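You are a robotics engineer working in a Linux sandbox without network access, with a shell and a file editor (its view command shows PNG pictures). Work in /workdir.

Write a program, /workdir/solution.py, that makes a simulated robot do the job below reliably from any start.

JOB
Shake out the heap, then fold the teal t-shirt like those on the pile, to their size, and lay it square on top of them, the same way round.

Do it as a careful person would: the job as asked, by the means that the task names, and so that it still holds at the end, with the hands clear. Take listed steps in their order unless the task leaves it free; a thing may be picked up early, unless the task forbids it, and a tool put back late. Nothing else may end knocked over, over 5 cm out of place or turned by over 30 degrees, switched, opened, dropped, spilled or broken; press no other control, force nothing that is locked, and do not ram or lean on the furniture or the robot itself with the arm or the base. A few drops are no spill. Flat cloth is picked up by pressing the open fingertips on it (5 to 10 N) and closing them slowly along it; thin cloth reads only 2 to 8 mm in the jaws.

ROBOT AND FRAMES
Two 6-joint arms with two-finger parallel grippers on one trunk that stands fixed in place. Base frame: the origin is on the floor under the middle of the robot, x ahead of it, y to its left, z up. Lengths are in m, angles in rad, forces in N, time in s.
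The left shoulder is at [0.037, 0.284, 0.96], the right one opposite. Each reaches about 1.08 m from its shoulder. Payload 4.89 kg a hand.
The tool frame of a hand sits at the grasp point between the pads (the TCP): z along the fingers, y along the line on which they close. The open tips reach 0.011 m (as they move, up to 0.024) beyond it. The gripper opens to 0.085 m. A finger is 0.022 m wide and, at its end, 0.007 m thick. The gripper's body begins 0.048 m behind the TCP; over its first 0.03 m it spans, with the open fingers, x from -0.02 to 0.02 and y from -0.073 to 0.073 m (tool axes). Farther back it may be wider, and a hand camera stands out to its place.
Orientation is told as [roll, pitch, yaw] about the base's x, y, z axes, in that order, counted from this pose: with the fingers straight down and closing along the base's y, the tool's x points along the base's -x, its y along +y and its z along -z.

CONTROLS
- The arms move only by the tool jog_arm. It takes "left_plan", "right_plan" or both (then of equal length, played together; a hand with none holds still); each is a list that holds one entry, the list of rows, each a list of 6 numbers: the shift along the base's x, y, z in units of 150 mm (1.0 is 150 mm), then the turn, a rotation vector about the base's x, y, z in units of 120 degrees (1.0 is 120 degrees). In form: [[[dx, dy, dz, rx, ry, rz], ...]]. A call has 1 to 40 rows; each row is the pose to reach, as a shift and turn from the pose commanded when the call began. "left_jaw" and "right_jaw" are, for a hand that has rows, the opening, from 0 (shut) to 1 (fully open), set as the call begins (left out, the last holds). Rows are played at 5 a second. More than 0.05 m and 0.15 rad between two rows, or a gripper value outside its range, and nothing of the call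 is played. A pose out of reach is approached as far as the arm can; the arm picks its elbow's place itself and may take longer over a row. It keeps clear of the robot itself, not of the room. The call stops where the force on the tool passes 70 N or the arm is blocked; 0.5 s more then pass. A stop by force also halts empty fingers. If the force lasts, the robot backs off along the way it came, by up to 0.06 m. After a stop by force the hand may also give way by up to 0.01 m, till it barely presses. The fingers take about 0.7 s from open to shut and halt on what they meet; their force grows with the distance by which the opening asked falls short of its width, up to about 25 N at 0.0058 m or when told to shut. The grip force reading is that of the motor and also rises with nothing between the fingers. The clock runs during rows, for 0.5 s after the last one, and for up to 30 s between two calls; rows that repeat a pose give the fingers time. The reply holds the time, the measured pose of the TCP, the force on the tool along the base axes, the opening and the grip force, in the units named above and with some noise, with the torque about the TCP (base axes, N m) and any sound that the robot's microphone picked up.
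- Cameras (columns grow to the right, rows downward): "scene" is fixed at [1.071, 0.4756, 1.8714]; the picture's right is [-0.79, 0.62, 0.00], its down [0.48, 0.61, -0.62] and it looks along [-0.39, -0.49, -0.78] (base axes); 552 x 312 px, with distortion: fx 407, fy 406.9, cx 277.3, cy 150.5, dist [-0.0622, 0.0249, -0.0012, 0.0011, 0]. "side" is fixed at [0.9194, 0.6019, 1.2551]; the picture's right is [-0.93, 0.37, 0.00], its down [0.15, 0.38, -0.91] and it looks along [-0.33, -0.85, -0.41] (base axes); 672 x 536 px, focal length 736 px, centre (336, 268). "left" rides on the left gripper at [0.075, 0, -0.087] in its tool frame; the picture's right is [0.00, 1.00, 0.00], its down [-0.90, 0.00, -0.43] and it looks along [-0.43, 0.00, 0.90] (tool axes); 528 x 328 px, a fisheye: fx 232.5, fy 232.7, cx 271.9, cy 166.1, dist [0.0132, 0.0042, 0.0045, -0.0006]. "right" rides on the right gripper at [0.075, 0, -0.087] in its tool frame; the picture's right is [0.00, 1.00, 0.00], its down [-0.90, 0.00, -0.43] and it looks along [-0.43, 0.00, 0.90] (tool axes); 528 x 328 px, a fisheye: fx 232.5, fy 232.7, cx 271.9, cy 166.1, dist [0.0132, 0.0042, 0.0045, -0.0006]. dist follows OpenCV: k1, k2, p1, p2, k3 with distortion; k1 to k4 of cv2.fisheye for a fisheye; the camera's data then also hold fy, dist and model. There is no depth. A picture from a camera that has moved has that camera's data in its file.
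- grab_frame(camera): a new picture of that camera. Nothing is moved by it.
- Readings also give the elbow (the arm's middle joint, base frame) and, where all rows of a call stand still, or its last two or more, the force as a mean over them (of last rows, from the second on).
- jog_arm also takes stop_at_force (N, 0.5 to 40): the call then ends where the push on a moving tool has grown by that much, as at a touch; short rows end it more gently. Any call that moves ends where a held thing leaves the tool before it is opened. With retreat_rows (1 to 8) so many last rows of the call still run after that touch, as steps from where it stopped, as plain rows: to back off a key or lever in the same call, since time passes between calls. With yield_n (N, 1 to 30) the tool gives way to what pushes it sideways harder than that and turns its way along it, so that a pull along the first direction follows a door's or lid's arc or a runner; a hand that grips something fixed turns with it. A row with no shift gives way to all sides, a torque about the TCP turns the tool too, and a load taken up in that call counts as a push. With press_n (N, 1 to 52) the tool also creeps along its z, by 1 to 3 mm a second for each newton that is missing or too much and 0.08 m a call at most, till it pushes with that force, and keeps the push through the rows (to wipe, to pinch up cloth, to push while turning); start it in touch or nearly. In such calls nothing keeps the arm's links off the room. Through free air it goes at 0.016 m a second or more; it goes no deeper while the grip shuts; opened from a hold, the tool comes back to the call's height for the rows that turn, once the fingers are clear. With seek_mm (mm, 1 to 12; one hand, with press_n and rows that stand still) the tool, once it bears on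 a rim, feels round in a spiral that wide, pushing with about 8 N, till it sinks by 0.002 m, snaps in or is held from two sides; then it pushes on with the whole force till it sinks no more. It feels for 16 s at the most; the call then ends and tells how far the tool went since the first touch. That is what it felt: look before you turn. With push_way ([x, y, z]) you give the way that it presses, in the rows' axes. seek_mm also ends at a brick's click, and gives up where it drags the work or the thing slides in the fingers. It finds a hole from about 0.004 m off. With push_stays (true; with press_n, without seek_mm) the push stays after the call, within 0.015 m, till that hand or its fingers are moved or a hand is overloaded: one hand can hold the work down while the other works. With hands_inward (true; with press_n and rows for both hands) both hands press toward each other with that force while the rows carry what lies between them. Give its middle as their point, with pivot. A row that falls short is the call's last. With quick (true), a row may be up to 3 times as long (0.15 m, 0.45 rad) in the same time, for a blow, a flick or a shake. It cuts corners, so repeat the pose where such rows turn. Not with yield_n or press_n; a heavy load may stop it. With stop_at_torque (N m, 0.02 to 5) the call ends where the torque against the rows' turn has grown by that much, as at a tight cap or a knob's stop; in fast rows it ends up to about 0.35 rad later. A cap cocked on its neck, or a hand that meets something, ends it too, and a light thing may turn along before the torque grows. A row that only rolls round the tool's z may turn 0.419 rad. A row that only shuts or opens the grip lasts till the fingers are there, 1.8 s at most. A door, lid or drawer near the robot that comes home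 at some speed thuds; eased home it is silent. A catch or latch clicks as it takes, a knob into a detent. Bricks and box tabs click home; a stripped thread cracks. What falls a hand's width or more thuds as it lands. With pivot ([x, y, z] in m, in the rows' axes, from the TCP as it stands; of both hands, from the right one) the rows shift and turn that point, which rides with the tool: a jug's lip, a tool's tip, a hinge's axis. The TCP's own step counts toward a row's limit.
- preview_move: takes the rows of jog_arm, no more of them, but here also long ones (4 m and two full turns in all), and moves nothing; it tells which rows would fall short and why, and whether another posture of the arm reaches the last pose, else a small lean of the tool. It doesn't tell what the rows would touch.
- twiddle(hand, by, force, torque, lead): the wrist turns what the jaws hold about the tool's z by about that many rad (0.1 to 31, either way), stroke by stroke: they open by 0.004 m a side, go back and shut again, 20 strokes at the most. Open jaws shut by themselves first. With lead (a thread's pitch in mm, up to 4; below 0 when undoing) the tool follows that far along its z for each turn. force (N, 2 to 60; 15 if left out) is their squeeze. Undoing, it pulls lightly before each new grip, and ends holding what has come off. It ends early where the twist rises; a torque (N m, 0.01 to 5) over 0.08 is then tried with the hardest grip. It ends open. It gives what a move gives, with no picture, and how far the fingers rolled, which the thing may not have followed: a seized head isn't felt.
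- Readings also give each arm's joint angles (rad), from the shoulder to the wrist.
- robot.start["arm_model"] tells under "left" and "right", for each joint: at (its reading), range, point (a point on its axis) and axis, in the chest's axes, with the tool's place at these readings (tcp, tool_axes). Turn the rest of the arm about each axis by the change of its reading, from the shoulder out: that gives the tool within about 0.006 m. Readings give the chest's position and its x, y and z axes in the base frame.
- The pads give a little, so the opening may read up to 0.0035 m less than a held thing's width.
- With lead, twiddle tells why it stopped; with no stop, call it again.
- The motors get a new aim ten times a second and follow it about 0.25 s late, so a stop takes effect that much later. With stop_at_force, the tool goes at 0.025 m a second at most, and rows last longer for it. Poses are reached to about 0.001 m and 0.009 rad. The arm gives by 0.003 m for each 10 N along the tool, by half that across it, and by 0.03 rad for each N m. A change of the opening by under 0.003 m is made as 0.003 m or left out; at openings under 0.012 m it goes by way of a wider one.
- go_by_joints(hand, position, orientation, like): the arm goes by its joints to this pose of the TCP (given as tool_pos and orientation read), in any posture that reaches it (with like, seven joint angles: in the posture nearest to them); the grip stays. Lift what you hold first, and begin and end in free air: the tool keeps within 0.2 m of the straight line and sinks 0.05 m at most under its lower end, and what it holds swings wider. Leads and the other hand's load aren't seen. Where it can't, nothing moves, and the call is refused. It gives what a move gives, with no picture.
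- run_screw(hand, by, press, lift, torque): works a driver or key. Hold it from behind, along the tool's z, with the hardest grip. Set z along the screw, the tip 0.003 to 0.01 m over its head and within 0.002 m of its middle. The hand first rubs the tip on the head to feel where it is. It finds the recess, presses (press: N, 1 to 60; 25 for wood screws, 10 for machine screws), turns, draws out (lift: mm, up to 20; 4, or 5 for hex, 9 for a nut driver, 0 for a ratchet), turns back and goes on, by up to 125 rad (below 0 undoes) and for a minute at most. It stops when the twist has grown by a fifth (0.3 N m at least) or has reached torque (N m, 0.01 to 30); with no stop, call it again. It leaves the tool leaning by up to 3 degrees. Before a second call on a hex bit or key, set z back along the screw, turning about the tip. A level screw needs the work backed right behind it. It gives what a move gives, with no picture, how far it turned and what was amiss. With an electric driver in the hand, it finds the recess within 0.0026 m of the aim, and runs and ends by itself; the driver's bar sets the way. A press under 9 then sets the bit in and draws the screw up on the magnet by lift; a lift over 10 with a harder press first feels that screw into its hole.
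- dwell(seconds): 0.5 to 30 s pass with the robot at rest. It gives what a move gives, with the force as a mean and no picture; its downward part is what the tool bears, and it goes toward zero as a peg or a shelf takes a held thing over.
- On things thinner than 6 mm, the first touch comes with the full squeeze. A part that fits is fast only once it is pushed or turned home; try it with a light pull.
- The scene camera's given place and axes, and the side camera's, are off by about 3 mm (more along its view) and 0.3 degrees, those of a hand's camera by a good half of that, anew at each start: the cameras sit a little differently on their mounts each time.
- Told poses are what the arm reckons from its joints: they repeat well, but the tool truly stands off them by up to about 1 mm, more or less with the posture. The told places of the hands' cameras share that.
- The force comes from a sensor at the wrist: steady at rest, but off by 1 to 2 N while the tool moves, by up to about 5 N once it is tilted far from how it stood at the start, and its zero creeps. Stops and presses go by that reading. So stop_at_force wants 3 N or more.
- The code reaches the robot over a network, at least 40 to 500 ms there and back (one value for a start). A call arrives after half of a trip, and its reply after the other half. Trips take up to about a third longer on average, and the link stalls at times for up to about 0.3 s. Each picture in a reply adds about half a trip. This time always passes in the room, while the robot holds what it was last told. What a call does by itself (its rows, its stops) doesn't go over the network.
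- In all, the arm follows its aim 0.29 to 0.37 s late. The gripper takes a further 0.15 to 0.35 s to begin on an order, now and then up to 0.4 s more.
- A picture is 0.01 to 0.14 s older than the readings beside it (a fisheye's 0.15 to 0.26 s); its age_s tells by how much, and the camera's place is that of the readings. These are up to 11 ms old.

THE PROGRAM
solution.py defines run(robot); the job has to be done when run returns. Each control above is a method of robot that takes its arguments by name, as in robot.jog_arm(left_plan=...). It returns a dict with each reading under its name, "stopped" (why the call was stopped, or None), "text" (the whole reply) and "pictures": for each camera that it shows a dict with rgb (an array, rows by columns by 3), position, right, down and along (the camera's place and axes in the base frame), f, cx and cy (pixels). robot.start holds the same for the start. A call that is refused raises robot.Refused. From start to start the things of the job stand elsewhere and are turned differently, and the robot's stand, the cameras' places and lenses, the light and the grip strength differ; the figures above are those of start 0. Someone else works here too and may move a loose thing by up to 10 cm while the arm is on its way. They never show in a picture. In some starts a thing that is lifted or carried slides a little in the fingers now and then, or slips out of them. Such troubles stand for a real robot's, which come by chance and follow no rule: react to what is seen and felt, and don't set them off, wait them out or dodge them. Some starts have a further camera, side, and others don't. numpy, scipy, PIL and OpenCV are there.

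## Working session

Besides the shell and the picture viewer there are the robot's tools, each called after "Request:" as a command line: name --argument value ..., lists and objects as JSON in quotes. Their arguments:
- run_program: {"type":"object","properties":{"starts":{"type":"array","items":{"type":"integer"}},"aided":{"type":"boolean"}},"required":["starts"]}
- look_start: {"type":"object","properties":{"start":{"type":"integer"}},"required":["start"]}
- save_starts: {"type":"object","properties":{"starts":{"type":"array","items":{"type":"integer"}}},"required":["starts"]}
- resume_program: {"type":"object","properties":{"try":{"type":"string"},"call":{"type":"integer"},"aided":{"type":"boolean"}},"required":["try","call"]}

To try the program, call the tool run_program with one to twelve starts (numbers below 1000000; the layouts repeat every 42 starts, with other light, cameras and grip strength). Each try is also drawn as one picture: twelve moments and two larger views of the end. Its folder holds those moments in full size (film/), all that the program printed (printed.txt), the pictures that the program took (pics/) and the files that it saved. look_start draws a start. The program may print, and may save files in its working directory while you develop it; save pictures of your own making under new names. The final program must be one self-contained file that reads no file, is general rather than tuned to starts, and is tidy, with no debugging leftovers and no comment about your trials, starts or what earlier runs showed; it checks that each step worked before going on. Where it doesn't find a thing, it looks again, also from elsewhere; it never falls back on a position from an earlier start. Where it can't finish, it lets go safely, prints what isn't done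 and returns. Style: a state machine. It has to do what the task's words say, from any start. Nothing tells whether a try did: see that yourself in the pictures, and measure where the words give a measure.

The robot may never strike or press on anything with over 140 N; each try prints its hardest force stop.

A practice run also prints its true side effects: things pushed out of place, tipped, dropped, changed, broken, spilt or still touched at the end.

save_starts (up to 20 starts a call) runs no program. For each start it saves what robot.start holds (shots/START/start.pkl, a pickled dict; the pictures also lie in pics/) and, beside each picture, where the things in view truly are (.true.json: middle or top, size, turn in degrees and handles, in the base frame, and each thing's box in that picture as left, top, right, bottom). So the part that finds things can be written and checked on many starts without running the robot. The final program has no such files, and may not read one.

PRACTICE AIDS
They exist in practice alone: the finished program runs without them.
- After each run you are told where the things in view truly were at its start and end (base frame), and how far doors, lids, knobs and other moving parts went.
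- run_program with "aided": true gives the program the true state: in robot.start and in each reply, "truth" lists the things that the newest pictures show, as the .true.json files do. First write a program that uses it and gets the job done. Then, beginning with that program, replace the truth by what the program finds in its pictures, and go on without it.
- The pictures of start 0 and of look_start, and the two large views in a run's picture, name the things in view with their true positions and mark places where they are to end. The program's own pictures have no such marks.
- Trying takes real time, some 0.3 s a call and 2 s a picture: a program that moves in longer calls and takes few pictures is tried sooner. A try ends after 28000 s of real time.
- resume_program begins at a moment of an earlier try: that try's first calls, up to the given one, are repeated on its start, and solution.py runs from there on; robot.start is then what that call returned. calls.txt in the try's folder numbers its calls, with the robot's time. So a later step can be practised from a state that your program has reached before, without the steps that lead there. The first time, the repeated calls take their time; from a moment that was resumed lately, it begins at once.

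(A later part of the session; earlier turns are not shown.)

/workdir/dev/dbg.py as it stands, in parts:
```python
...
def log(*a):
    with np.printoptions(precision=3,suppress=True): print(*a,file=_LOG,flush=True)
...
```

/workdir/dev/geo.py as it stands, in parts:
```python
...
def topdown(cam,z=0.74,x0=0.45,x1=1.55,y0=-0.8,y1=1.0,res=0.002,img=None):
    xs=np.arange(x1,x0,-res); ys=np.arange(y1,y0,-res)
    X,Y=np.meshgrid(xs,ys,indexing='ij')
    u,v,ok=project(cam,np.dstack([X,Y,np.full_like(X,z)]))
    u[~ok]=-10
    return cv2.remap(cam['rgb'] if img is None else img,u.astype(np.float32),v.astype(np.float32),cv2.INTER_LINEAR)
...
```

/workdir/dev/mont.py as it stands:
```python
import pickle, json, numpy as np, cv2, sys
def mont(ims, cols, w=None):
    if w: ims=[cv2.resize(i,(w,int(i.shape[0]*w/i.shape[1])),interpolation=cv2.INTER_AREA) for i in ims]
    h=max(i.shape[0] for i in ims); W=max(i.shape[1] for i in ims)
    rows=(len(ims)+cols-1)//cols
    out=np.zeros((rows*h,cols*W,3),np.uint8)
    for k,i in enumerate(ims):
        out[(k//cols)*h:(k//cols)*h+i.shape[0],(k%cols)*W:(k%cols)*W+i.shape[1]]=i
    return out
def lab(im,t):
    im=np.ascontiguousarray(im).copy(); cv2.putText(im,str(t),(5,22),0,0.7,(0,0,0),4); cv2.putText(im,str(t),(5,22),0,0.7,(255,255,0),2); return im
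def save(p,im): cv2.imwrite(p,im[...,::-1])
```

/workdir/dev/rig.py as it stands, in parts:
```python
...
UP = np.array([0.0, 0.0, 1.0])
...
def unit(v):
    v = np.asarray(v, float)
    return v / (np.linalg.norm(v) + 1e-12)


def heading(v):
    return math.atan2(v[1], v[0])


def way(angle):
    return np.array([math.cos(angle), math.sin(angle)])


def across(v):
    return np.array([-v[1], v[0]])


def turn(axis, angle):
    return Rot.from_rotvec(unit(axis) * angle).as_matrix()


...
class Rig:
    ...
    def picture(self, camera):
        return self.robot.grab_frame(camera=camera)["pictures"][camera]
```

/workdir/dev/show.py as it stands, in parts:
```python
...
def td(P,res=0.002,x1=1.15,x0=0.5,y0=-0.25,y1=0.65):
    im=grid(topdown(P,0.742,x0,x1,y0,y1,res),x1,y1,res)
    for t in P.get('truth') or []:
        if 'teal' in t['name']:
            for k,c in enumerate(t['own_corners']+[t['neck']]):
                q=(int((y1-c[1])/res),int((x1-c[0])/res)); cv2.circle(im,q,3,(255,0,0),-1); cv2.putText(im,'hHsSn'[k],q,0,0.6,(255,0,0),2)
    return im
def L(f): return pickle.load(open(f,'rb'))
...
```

View /workdir/view/t.png

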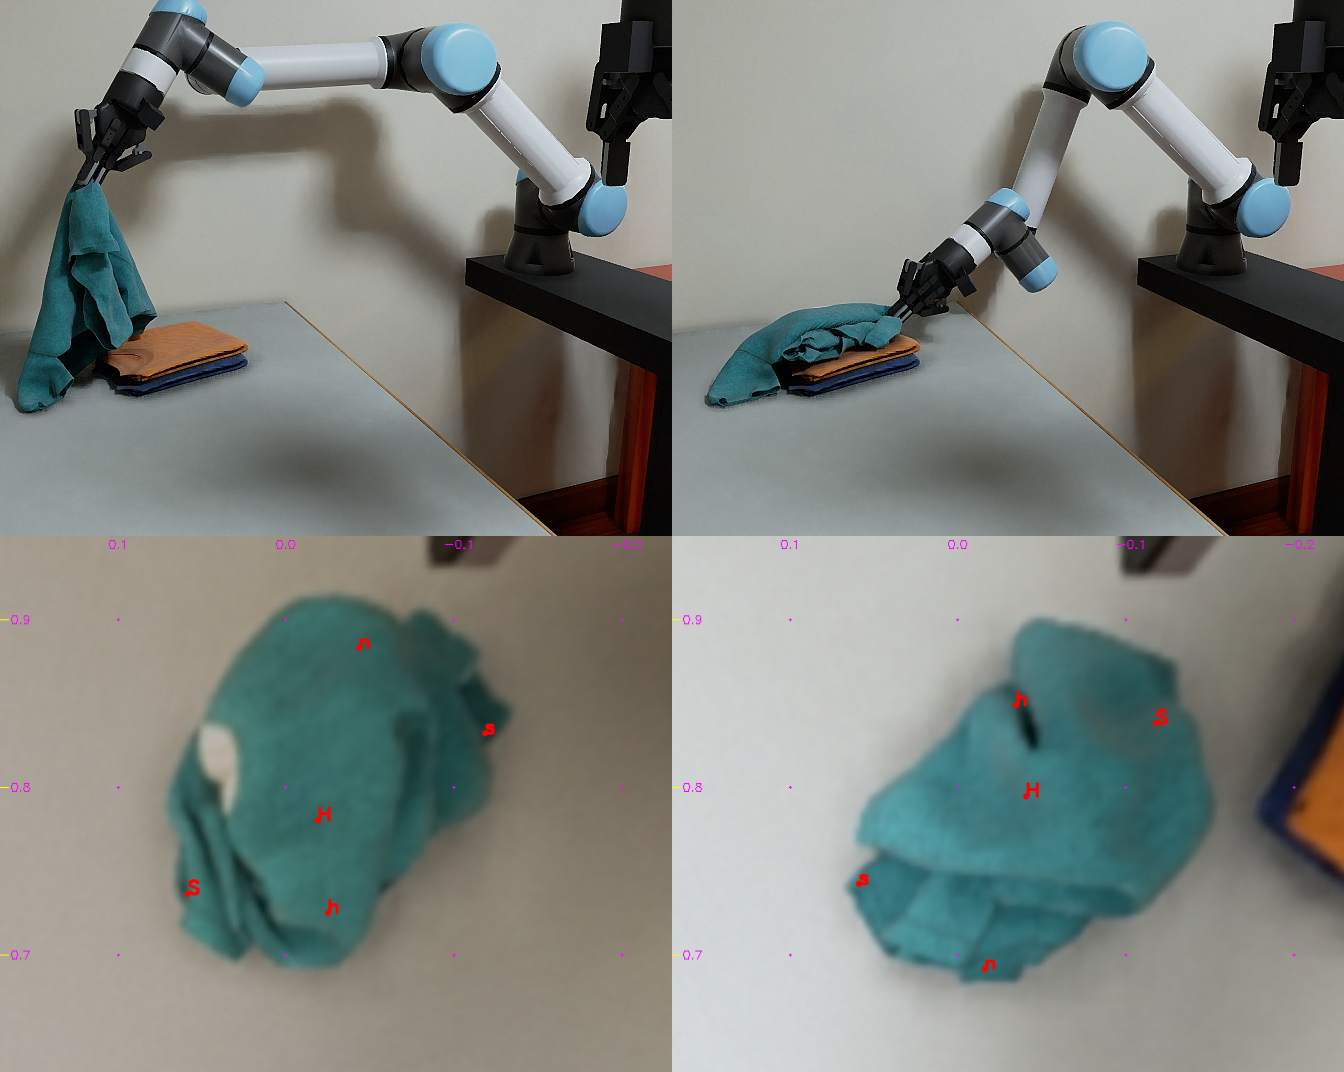

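```bash
cd /workdir; cat > dev/eye.py <<'E'
from scipy.ndimage import binary_fill_holes, gaussian_filter1d
from scipy.spatial import cKDTree

CELL = 0.002
GRID = np.stack(np.meshgrid(np.arange(0.5, 1.3, CELL), np.arange(-0.66, 0.7, CELL), indexing="ij"), -1)

# Half the outline of a flat t-shirt: distance from its middle line, distance down from the collar.
NECK, SLEEVE_TIP, CUFF_END = np.array([0.0, 0.014]), np.array([0.247, 0.098]), np.array([0.203, 0.185])
SHOULDER, ARMPIT, HEM_CORNER = np.array([0.14, 0.04]), np.array([0.168, 0.177]), np.array([0.162, 0.435])
PATTERN = {"neck": [(-0.052, 0.0), NECK, (0.052, 0.0)], "shoulder": [(0.052, 0.0), SHOULDER, SLEEVE_TIP],
           "cuff": [SLEEVE_TIP, CUFF_END], "underarm": [CUFF_END, ARMPIT]}


def spaced(line, gap):
    """Evenly spaced points on a polyline and their right-hand normals."""
    line = np.array(line, float)
    run = np.r_[0, np.cumsum(np.linalg.norm(np.diff(line, axis=0), axis=1))]
    at = np.linspace(0, run[-1], max(3, int(run[-1] / gap)) + 1)
    points = np.c_[np.interp(at, run, line[:, 0]), np.interp(at, run, line[:, 1])]
    step = np.diff(points, axis=0)
    step /= np.linalg.norm(step, axis=1, keepdims=True)
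    return (points[1:] + points[:-1]) / 2, np.c_[step[:, 1], -step[:, 0]]


def largest(mask):
    mask = cv2.morphologyEx(mask.astype(np.uint8), cv2.MORPH_OPEN, np.ones((3, 3), np.uint8))
    count, labels, stats, _ = cv2.connectedComponentsWithStats(mask, connectivity=4)
    return labels == 1 + np.argmax(stats[1:, 4]) if count > 1 else mask > 0


def area(mask):
    return mask.sum() * CELL ** 2


class View:
    """A hand camera's picture laid out on a level plane, white-balanced on the table."""

    def __init__(self, picture, height):
        ray = np.dstack([GRID, np.full(GRID.shape[:2], height)]) - picture["position"]
        x, y, z = (ray @ np.array(picture[axis]) for axis in ("right", "down", "along"))
        off = np.hypot(x, y) + 1e-9
        angle = np.arctan2(off, z)
        scale = angle * np.polyval([*picture["dist"][::-1], 1], angle ** 2) / off
        u, v = picture["f"] * x * scale + picture["cx"], picture["fy"] * y * scale + picture["cy"]
        rows, columns = picture["rgb"].shape[:2]
        self.seen = (angle < 1.05) & (u > 1) & (u < columns - 2) & (v > 1) & (v < rows - 2)
        self.clear = self.seen & (y < 0.1 * z) & (angle < 0.85)
        rgb = cv2.GaussianBlur(picture["rgb"].astype(np.float32), (0, 0), 0.7)
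        rgb = cv2.remap(rgb, u.astype(np.float32), v.astype(np.float32), cv2.INTER_LINEAR)
        near = rgb[self.clear]
        pale = near[np.ptp(near, axis=1) < 0.3 * near.max(1)]
        self.rgb = rgb / np.maximum(np.median(pale if len(pale) > 100 else near, axis=0), 1)
        r, g, b = np.moveaxis(self.rgb, -1, 0)
        self.teal = self.seen & ((g - r) > 0.11 * (g + r + 0.1)) & (g > 0.75 * b) & (g > 0.08)
        self.coloured = self.seen & (np.ptp(self.rgb, axis=-1) > 0.27 * (self.rgb.max(-1) + 0.1))


def table_edge(views):
    """How far ahead the table begins: where its plain top ends toward the robot."""
    marks = sum((v.seen & ~v.teal & (v.coloured | (v.rgb.max(-1) < 0.45))).sum(1) for v in views)
    seen = sum((v.seen & ~v.teal).sum(1) for v in views)
    off = np.flatnonzero((marks > 0.45 * seen) & (seen > 50) & (GRID[:, 0, 0] < 0.75))
    return GRID[off[-1], 0, 0] if len(off) else None


class Outline:
    """The shirt's silhouette, as all the given views agree on it."""

    def __init__(self, views):
        teal = np.any([v.teal for v in views], 0) & ~np.any([v.clear & ~v.teal for v in views], 0)
        self.mask = binary_fill_holes(largest(teal))
        self.area = area(self.mask)
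        if not self.found():
            return
        self.cells = GRID[self.mask]
        self.centre = self.cells.mean(0)
        self.print_area = area(self.mask & ~teal & np.any([v.clear & (v.rgb[..., 0] > 0.6) for v in views], 0))
        rim = max(cv2.findContours(self.mask.astype(np.uint8), cv2.RETR_EXTERNAL, cv2.CHAIN_APPROX_NONE)[0], key=len)[:, 0]
        rim = gaussian_filter1d(GRID[rim[:, 1], rim[:, 0]], 1.3, axis=0, mode="wrap")
        if cv2.contourArea(rim.astype(np.float32), True) < 0:
            rim = rim[::-1]
        self.points, self.normals = spaced(np.vstack([rim, rim[:1]]), 0.003)
        self.tree = cKDTree(np.c_[self.points, 0.02 * self.normals])
        before, after = self.points - np.roll(self.points, 7, 0), np.roll(self.points, -7, 0) - self.points
        self.bend = np.arctan2(before[:, 0] * after[:, 1] - before[:, 1] * after[:, 0], (before * after).sum(1))
        self.outward = np.array([unit(unit(a) - unit(b)) for a, b in zip(before, after)])
        peak = np.max([np.roll(self.bend, k) for k in range(-6, 7)], 0)
        self.corners = np.flatnonzero((self.bend >= peak) & (self.bend > 0.6))

    def found(self):
        return self.area > 0.008

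    def agreement(self, points, normals, slack=0.007):
        gap, index = self.tree.query(np.c_[points, 0.02 * normals])
        return np.exp(-0.5 * (gap / slack) ** 2), index

    def along(self, a, b, mirror):
        """Share of a straight line that lies on the outline."""
        points, normals = spaced([a, b], 0.005)
        return self.agreement(points, mirror * normals, 0.009)[0].mean()

    def tip(self, origin, allowed):
        """The allowed point of the outline farthest from a place, and the way it points."""
        reach = np.where(allowed, np.linalg.norm(self.points - origin, axis=1) + 0.012 * self.bend, -1)
        point = self.points[np.argmax(reach)]
        return point, unit(point - self.cells[np.linalg.norm(self.cells - point, axis=1) < 0.04].mean(0))

    def sleeves(self):
        """Placings of the pattern's sleeve on the outline, best first."""
        fits = [Sleeve(self, corner, mirror, twist) for corner in self.corners for mirror in (1, -1) for twist in (-0.25, 0.25)]
        return sorted(fits, key=lambda fit: -fit.score)


class Sleeve:
    """The pattern's neck, shoulder and sleeve fitted to an outline, with the hem corner of that side."""
    parts = {name: spaced(line, 0.005) for name, line in PATTERN.items()}
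    points = np.vstack([p for p, _ in parts.values()])
    normals = np.vstack([n for _, n in parts.values()])
    names = np.concatenate([[name] * len(p) for name, (p, _) in parts.items()])

    def __init__(self, outline, corner, mirror, twist):
        self.mirror = mirror
        flip = np.diag([mirror, 1.0])
        pointing = flip @ (unit(SLEEVE_TIP - SHOULDER) + unit(SLEEVE_TIP - CUFF_END))
        self.axes = turn(UP, heading(outline.outward[corner]) - heading(pointing) + twist)[:2, :2] @ flip
        self.origin = outline.points[corner] - self.axes @ SLEEVE_TIP
        for slack in (0.02, 0.015, 0.01, 0.008, 0.006, 0.006):
            points = self.at(self.points)
            weight, index = outline.agreement(points, self.normals @ self.axes.T, slack)
            weight = weight * np.where(self.names == "neck", 0.3, 1) + 1e-9
            a, b = np.average(points, 0, weight), np.average(outline.points[index], 0, weight)
            m = ((points - a) * weight[:, None]).T @ (outline.points[index] - b)
            swing = turn(UP, math.atan2(m[0, 1] - m[1, 0], m[0, 0] + m[1, 1]))[:2, :2]
            self.axes, self.origin = swing @ self.axes, swing @ (self.origin - a) + b
        weight, index = outline.agreement(self.at(self.points), self.normals @ self.axes.T)
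        self.fit = {name: weight[self.names == name].mean() for name in self.parts}
        self.find_hem(outline, index[self.names == "cuff"][-1])
        self.score = self.fit["cuff"] * (0.2 + 0.3 * self.fit["shoulder"] + 0.2 * self.fit["underarm"]
                                         + 0.15 * self.fit["neck"] + 0.15 * self.hem_score)

    def at(self, points):
        return np.asarray(points) @ self.axes.T + self.origin

    def find_hem(self, outline, cuff):
        armpit, side = self.at(ARMPIT), self.axes @ (HEM_CORNER - ARMPIT)
        self.hem, self.hem_score, self.side = None, 0.0, 0.0
        for corner in outline.corners:
            run = (self.mirror * (corner - cuff)) % len(outline.points) * 0.003
            span = outline.points[corner] - armpit
            if 0.12 < run < 0.5 and unit(span) @ unit(side) > 0.6:
                straight = outline.along(armpit, outline.points[corner], self.mirror)
                score = (math.exp(-0.5 * ((np.linalg.norm(span) - np.linalg.norm(side)) / 0.08) ** 2)
                         * min(1, outline.bend[corner] / 1.3) * (0.5 + 0.5 * straight))
                if score > self.hem_score:
                    self.hem, self.hem_score, self.side = corner, score, straight
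E
cat > dev/tv.py <<'E'
exec(open('dev/show.py').read()); exec(open('dev/rig.py').read()); exec(open('dev/eye.py').read())
import re,time
def views(f,z=0.745):
    n=int(re.search(r'snap_(\d+)',f)[1]); g=glob.glob(f.replace(f'snap_{n:03d}_left',f'snap_{n+1:03d}_right'))
    return [View(L(x),z) for x in [f]+(g if '_left' in f else [])]
def draw(f,box=(1.08,0.55,-0.25,0.45),res=0.002,z=0.745):
    P=L(f); x1,x0,y0,y1=box; im=topdown(P,z,x0,x1,y0,y1,res); px=lambda p:(int((y1-p[1])/res),int((x1-p[0])/res))
    for t in P.get('truth') or []:
        if 'teal' in t['name']:
            for k,c in enumerate(t['own_corners']+[t['neck']]): cv2.putText(im,'hHsSn'[k],px(c),0,0.45,(255,0,0),1); cv2.circle(im,px(c),1,(255,0,0),-1)
    cv2.putText(im,re.sub(r'runs/|start|snap_0|left_|right_|.pkl','',f),(3,12),0,0.45,(0,0,0),1)
    return im,px
def showfit(f):
    im,px=draw(f); o=Outline(views(f))
    if not o.found(): return im
    for p in o.points[::2]: im[min(max(px(p)[1],0),im.shape[0]-1),min(max(px(p)[0],0),im.shape[1]-1)]=(255,255,0)
    s=o.sleeves()
    if s:
        s=s[0]
        for p in s.at(s.points): cv2.circle(im,px(p),1,(255,0,255),-1)
        if s.hem is not None: cv2.circle(im,px(o.points[s.hem]),5,(0,0,255),2)
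        cv2.putText(im,f"{s.score:.2f} "+' '.join(f'{k[0]}{v:.1f}' for k,v in s.fit.items())+f" H{s.hem_score:.2f} sd{s.side:.1f} p{o.print_area*1e4:.0f}",(3,26),0,0.42,(0,0,160),1)
    return im
E
python3 - <<'E'
exec(open('dev/tv.py').read())
fs=[f for i in [1,3,4,7,8,9,10,11] for f in sorted(glob.glob(f'runs/007_start{i}/snap_*left_*')) if re.search('diag|fold1',f)]+glob.glob('runs/005*/snap*left_laid*')+['runs/007_start0/snap_001_left_heap.pkl']
t=time.time(); ims=[showfit(f) for f in fs]; print(len(fs),time.time()-t,[table_edge(views(f)) for f in fs])
save('view/t.png',mont(ims,5))
E
```

```text
25 5.002020359039307 [np.float64(0.5980000000000001), np.float64(0.5980000000000001), np.float64(0.5980000000000001), np.float64(0.5980000000000001), np.float64(0.5980000000000001), np.float64(0.5980000000000001), np.float64(0.6000000000000001), np.float64(0.6000000000000001), np.float64(0.6000000000000001), np.float64(0.6000000000000001), np.float64(0.6000000000000001), np.float64(0.5980000000000001), np.float64(0.5980000000000001), np.float64(0.5980000000000001), np.float64(0.5980000000000001), np.float64(0.5960000000000001), np.float64(0.6020000000000001), np.float64(0.6000000000000001), np.float64(0.5960000000000001), np.float64(0.5960000000000001), np.float64(0.5960000000000001), np.float64(0.5960000000000001), np.float64(0.5940000000000001), np.float64(0.5980000000000001), np.float64(0.6020000000000001)]
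```

View /workdir/view/t.png

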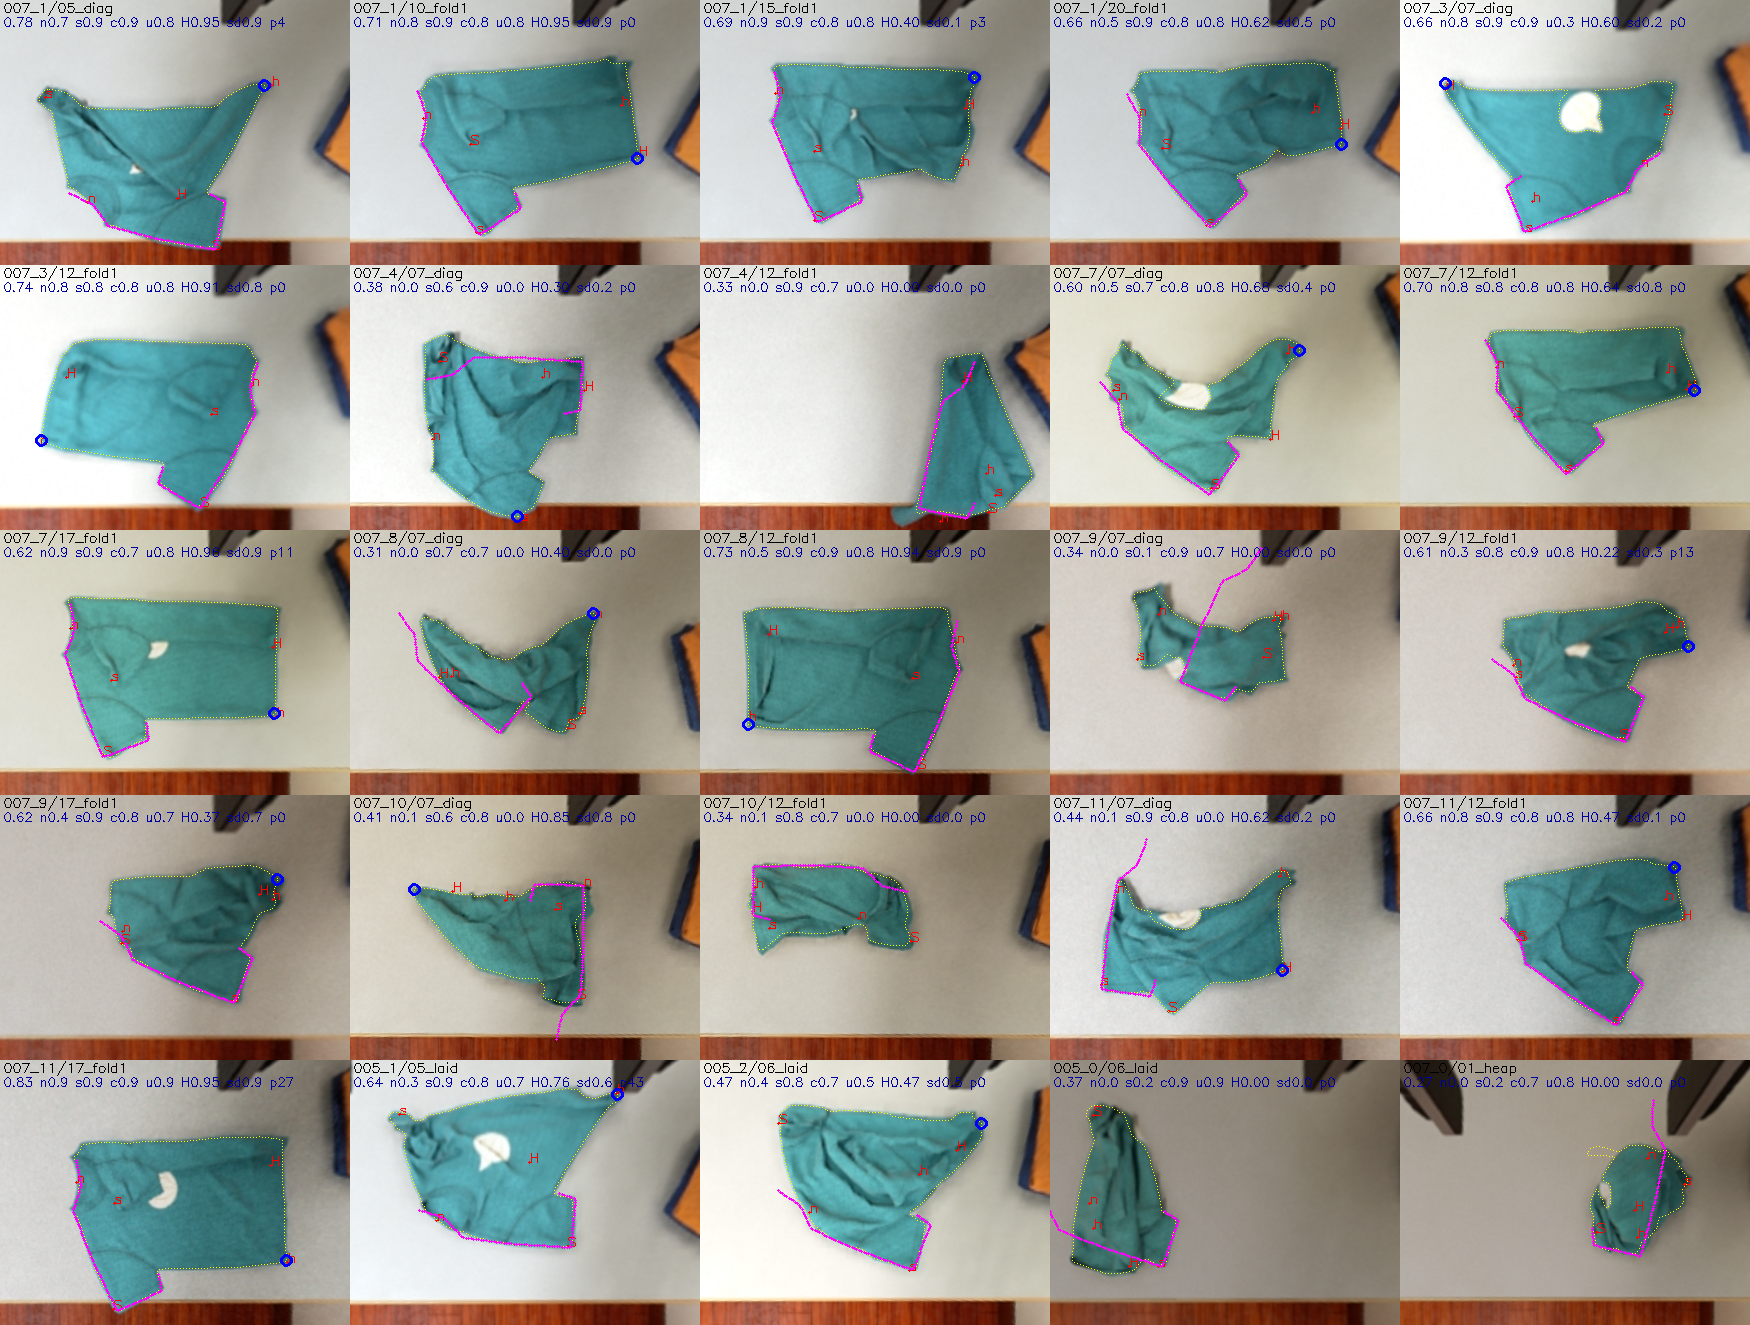

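```bash
cd /workdir; python3 - <<'E'
s=open('dev/eye.py').read()
old=s[s.index("    def find_hem"):]
new='''    def find_hem(self, outline, cuff):
        armpit, side = self.at(ARMPIT), self.axes @ (HEM_CORNER - ARMPIT)
        self.hem, self.hem_score, self.side = None, 0.0, 0.0
        runs = (self.mirror * (outline.corners - cuff)) % len(outline.points) * 0.003
        first = 1.0
        for run, corner in sorted(zip(runs, outline.corners)):
            span = outline.points[corner] - armpit
            if 0.1 < run < 0.5 and unit(span) @ unit(side) > 0.5:
                straight = outline.along(armpit, outline.points[corner], self.mirror)
                score = (first * math.exp(-0.5 * ((np.linalg.norm(span) - np.linalg.norm(side)) / 0.13) ** 2)
                         * min(1, outline.bend[corner] / 1.2) * (0.6 + 0.4 * straight))
                if score > self.hem_score:
                    self.hem, self.hem_score, self.side = corner, score, straight
                first *= 0.4 if outline.bend[corner] > 1.0 else 0.9


def straight_edge(outline, normal):
    """The long straight stretch of the outline facing a given way: its normal, offset and length."""
    facing = outline.points[outline.normals @ normal > 0.85]
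    if len(facing) < 10:
        return normal, (outline.points @ normal).max(), 0.0
    normals = np.array([way(heading(normal) + a) for a in np.linspace(-0.3, 0.3, 61)])
    depth = normals @ facing.T
    support = np.exp(-0.5 * ((depth[:, :, None] - depth[:, None]) / 0.005) ** 2).sum(2)
    i, j = np.unravel_index(np.argmax(support), support.shape)
    return normals[i], depth[i, j], 0.003 * (abs(depth[i] - depth[i, j]) < 0.01).sum()


class Pile:
    """The top shirt of the pile: its middle, the way its collar points, its size."""

    def __init__(self, view, edge):
        stack = largest(view.coloured & ~cv2.dilate(view.teal.astype(np.uint8), np.ones((5, 5))).astype(bool)
                        & (GRID[..., 0] > edge))
        self.found = area(stack) > 0.015
        if not self.found:
            return
        shade = view.rgb / (view.rgb.sum(-1, keepdims=True) + 0.05)
        depth = cv2.distanceTransform(binary_fill_holes(stack).astype(np.uint8), cv2.DIST_L2, 3)
        colour = np.median(shade[depth > 0.6 * depth.max()], axis=0)
        alike = np.linalg.norm(shade - colour, axis=-1) < 0.5 * np.linalg.norm(colour - 1 / 3)
        top = binary_fill_holes(largest(alike & stack))
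        self.cells = GRID[top]
        self.whole = bool(view.clear[cv2.dilate(top.astype(np.uint8), np.ones((5, 5))) > 0].all())
        turns = np.arange(0, math.pi, 0.01)
        spans = np.percentile(self.cells[::3] @ np.array([np.cos(turns), np.sin(turns)]), [0.7, 99.3], axis=0)
        sizes = spans[1] - spans[0]
        square = (np.arange(len(turns)) + 157) % len(turns)
        best = np.argmin(np.where(sizes > sizes[square], sizes * sizes[square], np.inf))
        self.length, self.width = sizes[best] + 0.004, sizes[square[best]] + 0.004
        self.centre = sum(way(turns[i]) * spans[:, i].mean() for i in (best, square[best]))
        self.collar = way(turns[best])
        light = np.log(view.rgb.sum(-1) + 0.05).astype(np.float32)
        seams = np.maximum(cv2.GaussianBlur(light, (0, 0), 4) - cv2.GaussianBlur(light, (0, 0), 1), 0)[top]
        along, aside = (self.cells - self.centre) @ self.collar, (self.cells - self.centre) @ across(self.collar)
        zone = (abs(aside) < 0.28 * self.width) & (abs(along) > 0.15 * self.length) & (abs(along) < 0.42 * self.length)
        self.contrast = np.log(np.mean(seams[zone & (along > 0)] ** 2) / np.mean(seams[zone & (along < 0)] ** 2))
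        self.collar = self.collar * math.copysign(1, self.contrast)
'''
open('dev/eye.py','w').write(s.replace(old,new))
E
python3 - <<'E'
exec(open('dev/tv.py').read())
import json
ims=[]
for i in range(12):
    for f in sorted(glob.glob(f'runs/007_start{i}/snap_*right_*'))[:1]+sorted(glob.glob(f'runs/007_start{i}/snap_*right_diag*')):
        P=L(f); v=View(P,0.782); p=Pile(v,0.61); t=[x for x in P['truth'] if 'orange' in x['name']][0]
        print(i,f[-14:],p.whole,np.round(p.centre-t['centre'][:2],3),round(math.degrees(heading(p.collar))-t['yaw']-90,1),round(p.length,3),round(p.width,3),round(p.contrast,2))
        if 'heap' in f:
            c=t['centre']; im,px=draw(f,(c[0]+0.16,c[0]-0.16,c[1]-0.16,c[1]+0.16),0.00125,0.782)
            cv2.polylines(im,[np.array([px(p.centre+a*p.collar*p.length/2+b*across(p.collar)*p.width/2) for a,b in [(1,1),(1,-1),(-1,-1),(-1,1)]])],True,(0,0,255)); ims.append(im)
save('view/t.png',mont(ims,6))
rows=[]
for i in range(42):
    T=[t for c in ('scene','right','left','side') if __import__('os').path.exists(f'shots/{i}/pics/000_{c}.true.json') for t in json.load(open(f'shots/{i}/pics/000_{c}.true.json'))['things'] if 'orange' in t['name']]
    rows.append((i,T[0]['centre'][0],T[0]['centre'][1],T[0]['yaw']+90) if T else (i,0,0,0))
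print(sorted(rows,key=lambda r:r[2])); pickle.dump(rows,open('dev/piles.pkl','wb'))
E
```

```text
0 right_heap.pkl False [-0.014  0.012] 0.8 0.206 0.175 -1.71
1 right_heap.pkl False [-0.007  0.009] 1.4 0.206 0.175 -2.24Traceback (most recent call last):
  File "<stdin>", line 6, in <module>
IndexError: list index out of range
```

View /workdir/view/t.png

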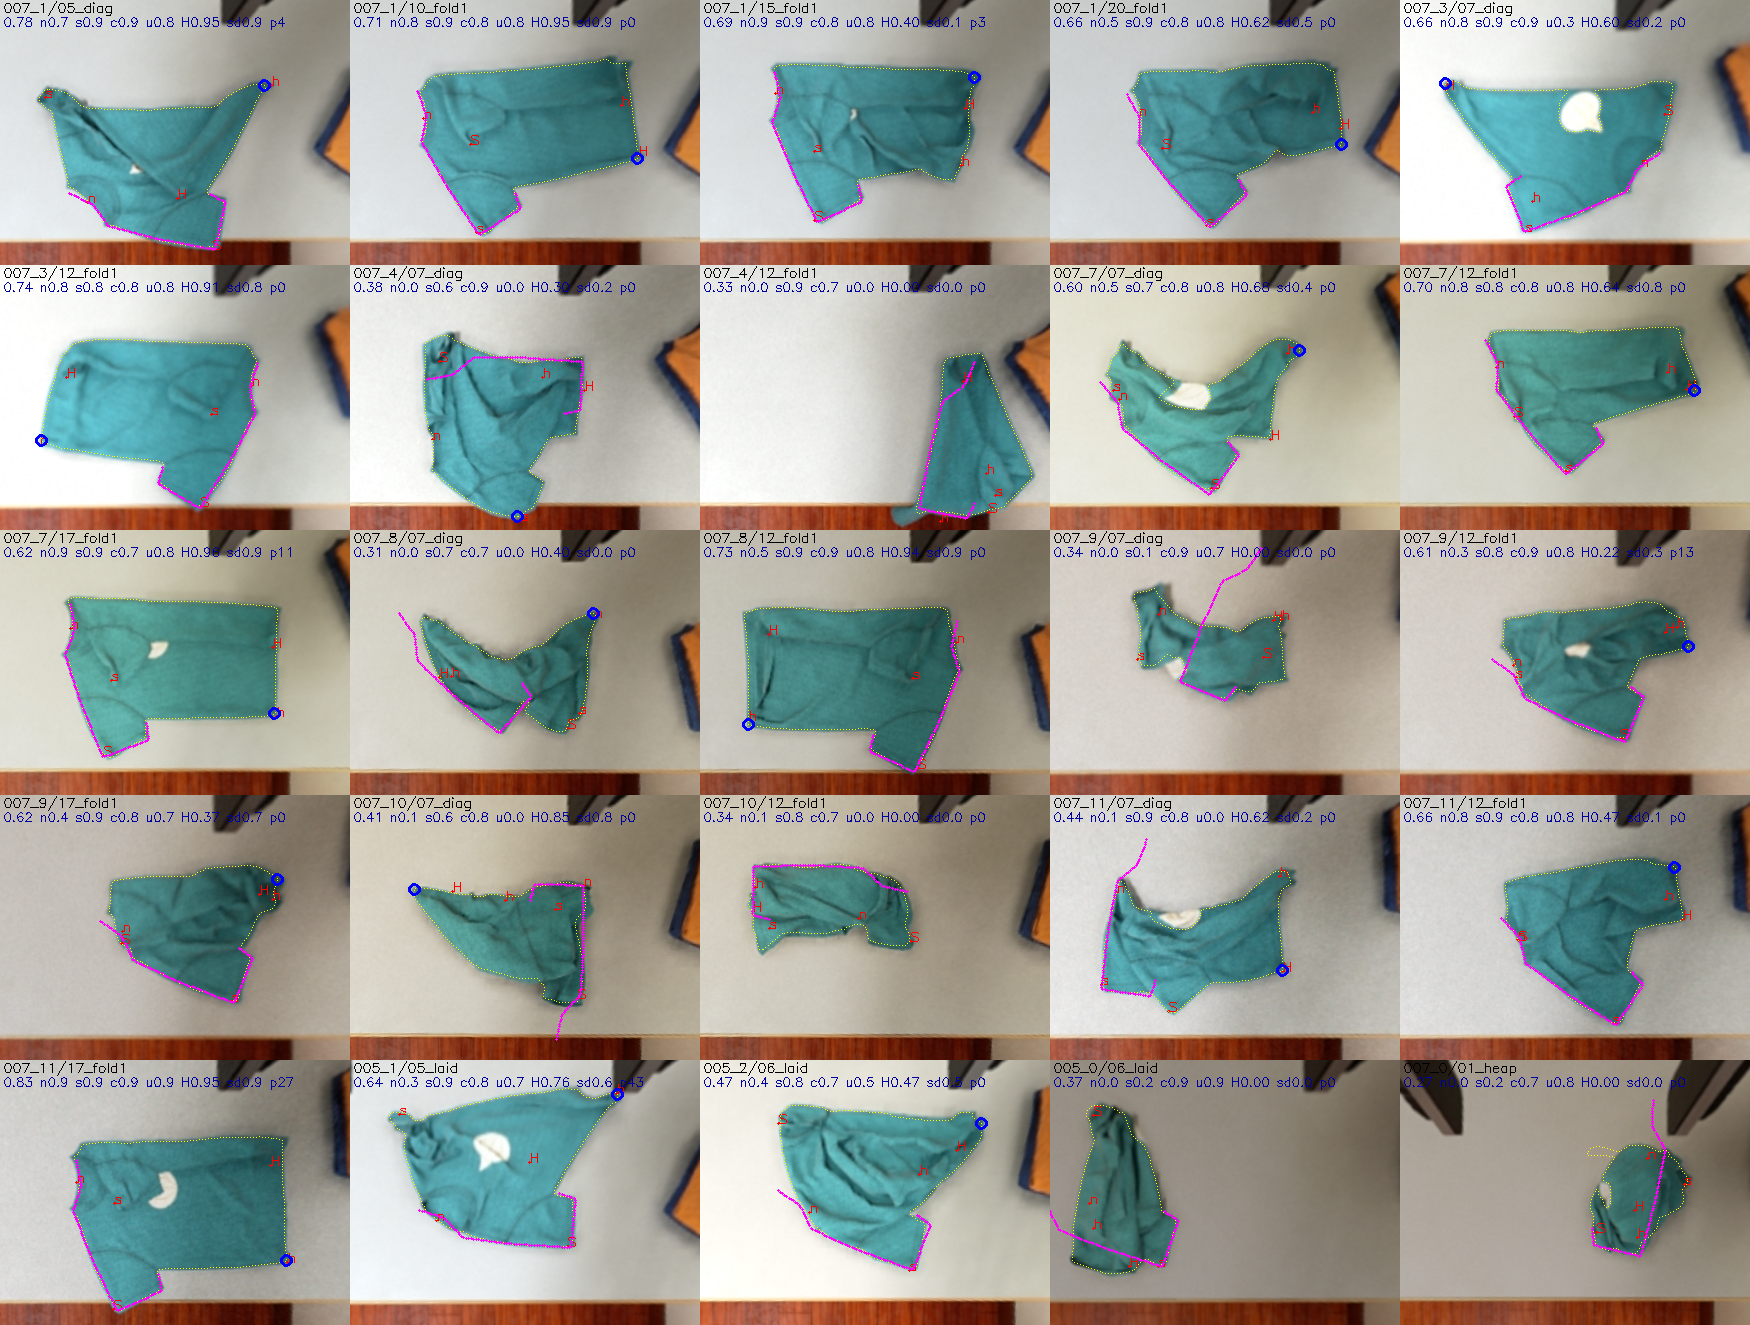

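```bash
cd /workdir; cat > dev/tp.py <<'E'
exec(open('dev/tv.py').read())
import json,os
rows=[]
for i in range(42):
    T=[t for c in ('scene','right','left','side') if os.path.exists(f'shots/{i}/pics/000_{c}.true.json') for t in json.load(open(f'shots/{i}/pics/000_{c}.true.json'))['things'] if 'orange' in t['name']]
    rows.append((i,T[0]['centre'][0],T[0]['centre'][1],T[0]['yaw']+90) if T else (i,0,0,0))
print(sorted(rows,key=lambda r:r[2])); pickle.dump(rows,open('dev/piles.pkl','wb'))
ims=[]
for i in range(12):
    for f in sorted(glob.glob(f'runs/007_start{i}/snap_*right_*'))[:1]+sorted(glob.glob(f'runs/007_start{i}/snap_*right_diag*')):
        P=L(f); v=View(P,0.782); p=Pile(v,0.61); c=np.array(rows[i][1:3])
        print(i,f[-8:-4],p.whole,np.round(p.centre-c,3),round(math.degrees(heading(p.collar))-rows[i][3],1),round(p.length,3),round(p.width,3),round(p.contrast,2))
        if 'heap' in f:
            im,px=draw(f,(c[0]+0.16,c[0]-0.16,c[1]-0.16,c[1]+0.16),0.00125,0.782)
            cv2.polylines(im,[np.array([px(p.centre+a*p.collar*p.length/2+b*across(p.collar)*p.width/2) for a,b in [(1,1),(1,-1),(-1,-1),(-1,1)]])],True,(0,0,255))
            d=way(math.radians(rows[i][3])); cv2.polylines(im,[np.array([px(c+a*d*0.229/2+b*across(d)*0.189/2) for a,b in [(1,1),(1,-1),(-1,-1),(-1,1)]])],True,(0,255,0)); ims.append(im)
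save('view/t.png',mont(ims,6))
E
python3 dev/tp.py
```

```text
[(33, 0.773, -0.426, 0.0), (39, 0.771, -0.414, 6.0), (34, 0.904, -0.412, -8.0), (26, 0.825, -0.406, 20.0), (38, 0.75, -0.392, 0.0), (19, 0.902, -0.367, -18.0), (0, 0.897, -0.364, -6.0), (29, 0.881, -0.36, -2.0), (20, 0.926, -0.358, 20.0), (21, 0.807, -0.34, 0.0), (7, 0.977, -0.318, 23.0), (6, 0.742, -0.305, 1.0), (24, 0.824, -0.301, -7.0), (8, 0.795, -0.299, 13.0), (1, 0.819, -0.297, -29.0), (5, 0.946, -0.296, 10.0), (10, 0.874, -0.294, -14.0), (4, 0.861, -0.288, 35.0), (18, 0.857, -0.288, -24.0), (36, 0.804, -0.288, -17.0), (27, 0.828, -0.281, 11.0), (22, 0.847, -0.28, -11.0), (2, 0, 0, 0), (3, 0, 0, 0), (9, 0, 0, 0), (11, 0, 0, 0), (12, 0, 0, 0), (13, 0, 0, 0), (14, 0, 0, 0), (15, 0, 0, 0), (16, 0, 0, 0), (17, 0, 0, 0), (23, 0, 0, 0), (25, 0, 0, 0), (28, 0, 0, 0), (30, 0, 0, 0), (31, 0, 0, 0), (32, 0, 0, 0), (35, 0, 0, 0), (37, 0, 0, 0), (40, 0, 0, 0), (41, 0, 0, 0)]
0 heap False [-0.014  0.012] 0.8 0.206 0.175 -1.71
1 heap False [-0.007  0.009] 1.4 0.206 0.175 -2.24
1 diag True [-0.008  0.015] 2.6 0.207 0.173 -2.28
2 heap False [ 0.887 -0.281] -8.1 0.205 0.172 -1.75
2 diag False [ 0.907 -0.293] -11.6 0.204 0.174 -2.42
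3 heap False [ 0.879 -0.293] 18.3 0.206 0.175 2.16
3 diag False [ 0.881 -0.29 ] 19.5 0.208 0.175 2.35
4 heap False [-0.011 -0.005] 1.1 0.205 0.175 2.57
4 diag False [-0.006  0.001] 0.5 0.206 0.174 2.37
5 heap False [-0.015 -0.003] -0.3 0.208 0.176 1.51
6 heap True [-0.007 -0.001] 0.7 0.209 0.178 2.44
7 heap False [-0.017 -0.004] 1.6 0.207 0.174 1.43
7 diag False [-0.014  0.004] -0.1 0.203 0.18 4.98
8 heap False [-0.012 -0.001] 0.8 0.207 0.177 3.49
8 diag True [-0.01   0.003] 1.9 0.207 0.174 2.94
9 heap False [ 0.96  -0.332] -7.5 0.21 0.174 -1.48
9 diag False [ 0.964 -0.33 ] -10.4 0.209 0.171 -5.47
10 heap False [-0.008  0.008] -0.4 0.207 0.174 -1.93
10 diag False [-0.007  0.012] 1.3 0.209 0.176 -2.06
11 heap False [ 0.927 -0.3  ] 2.9 0.206 0.173 1.25
11 diag False [ 0.93  -0.298] 4.6 0.207 0.176 2.23
```

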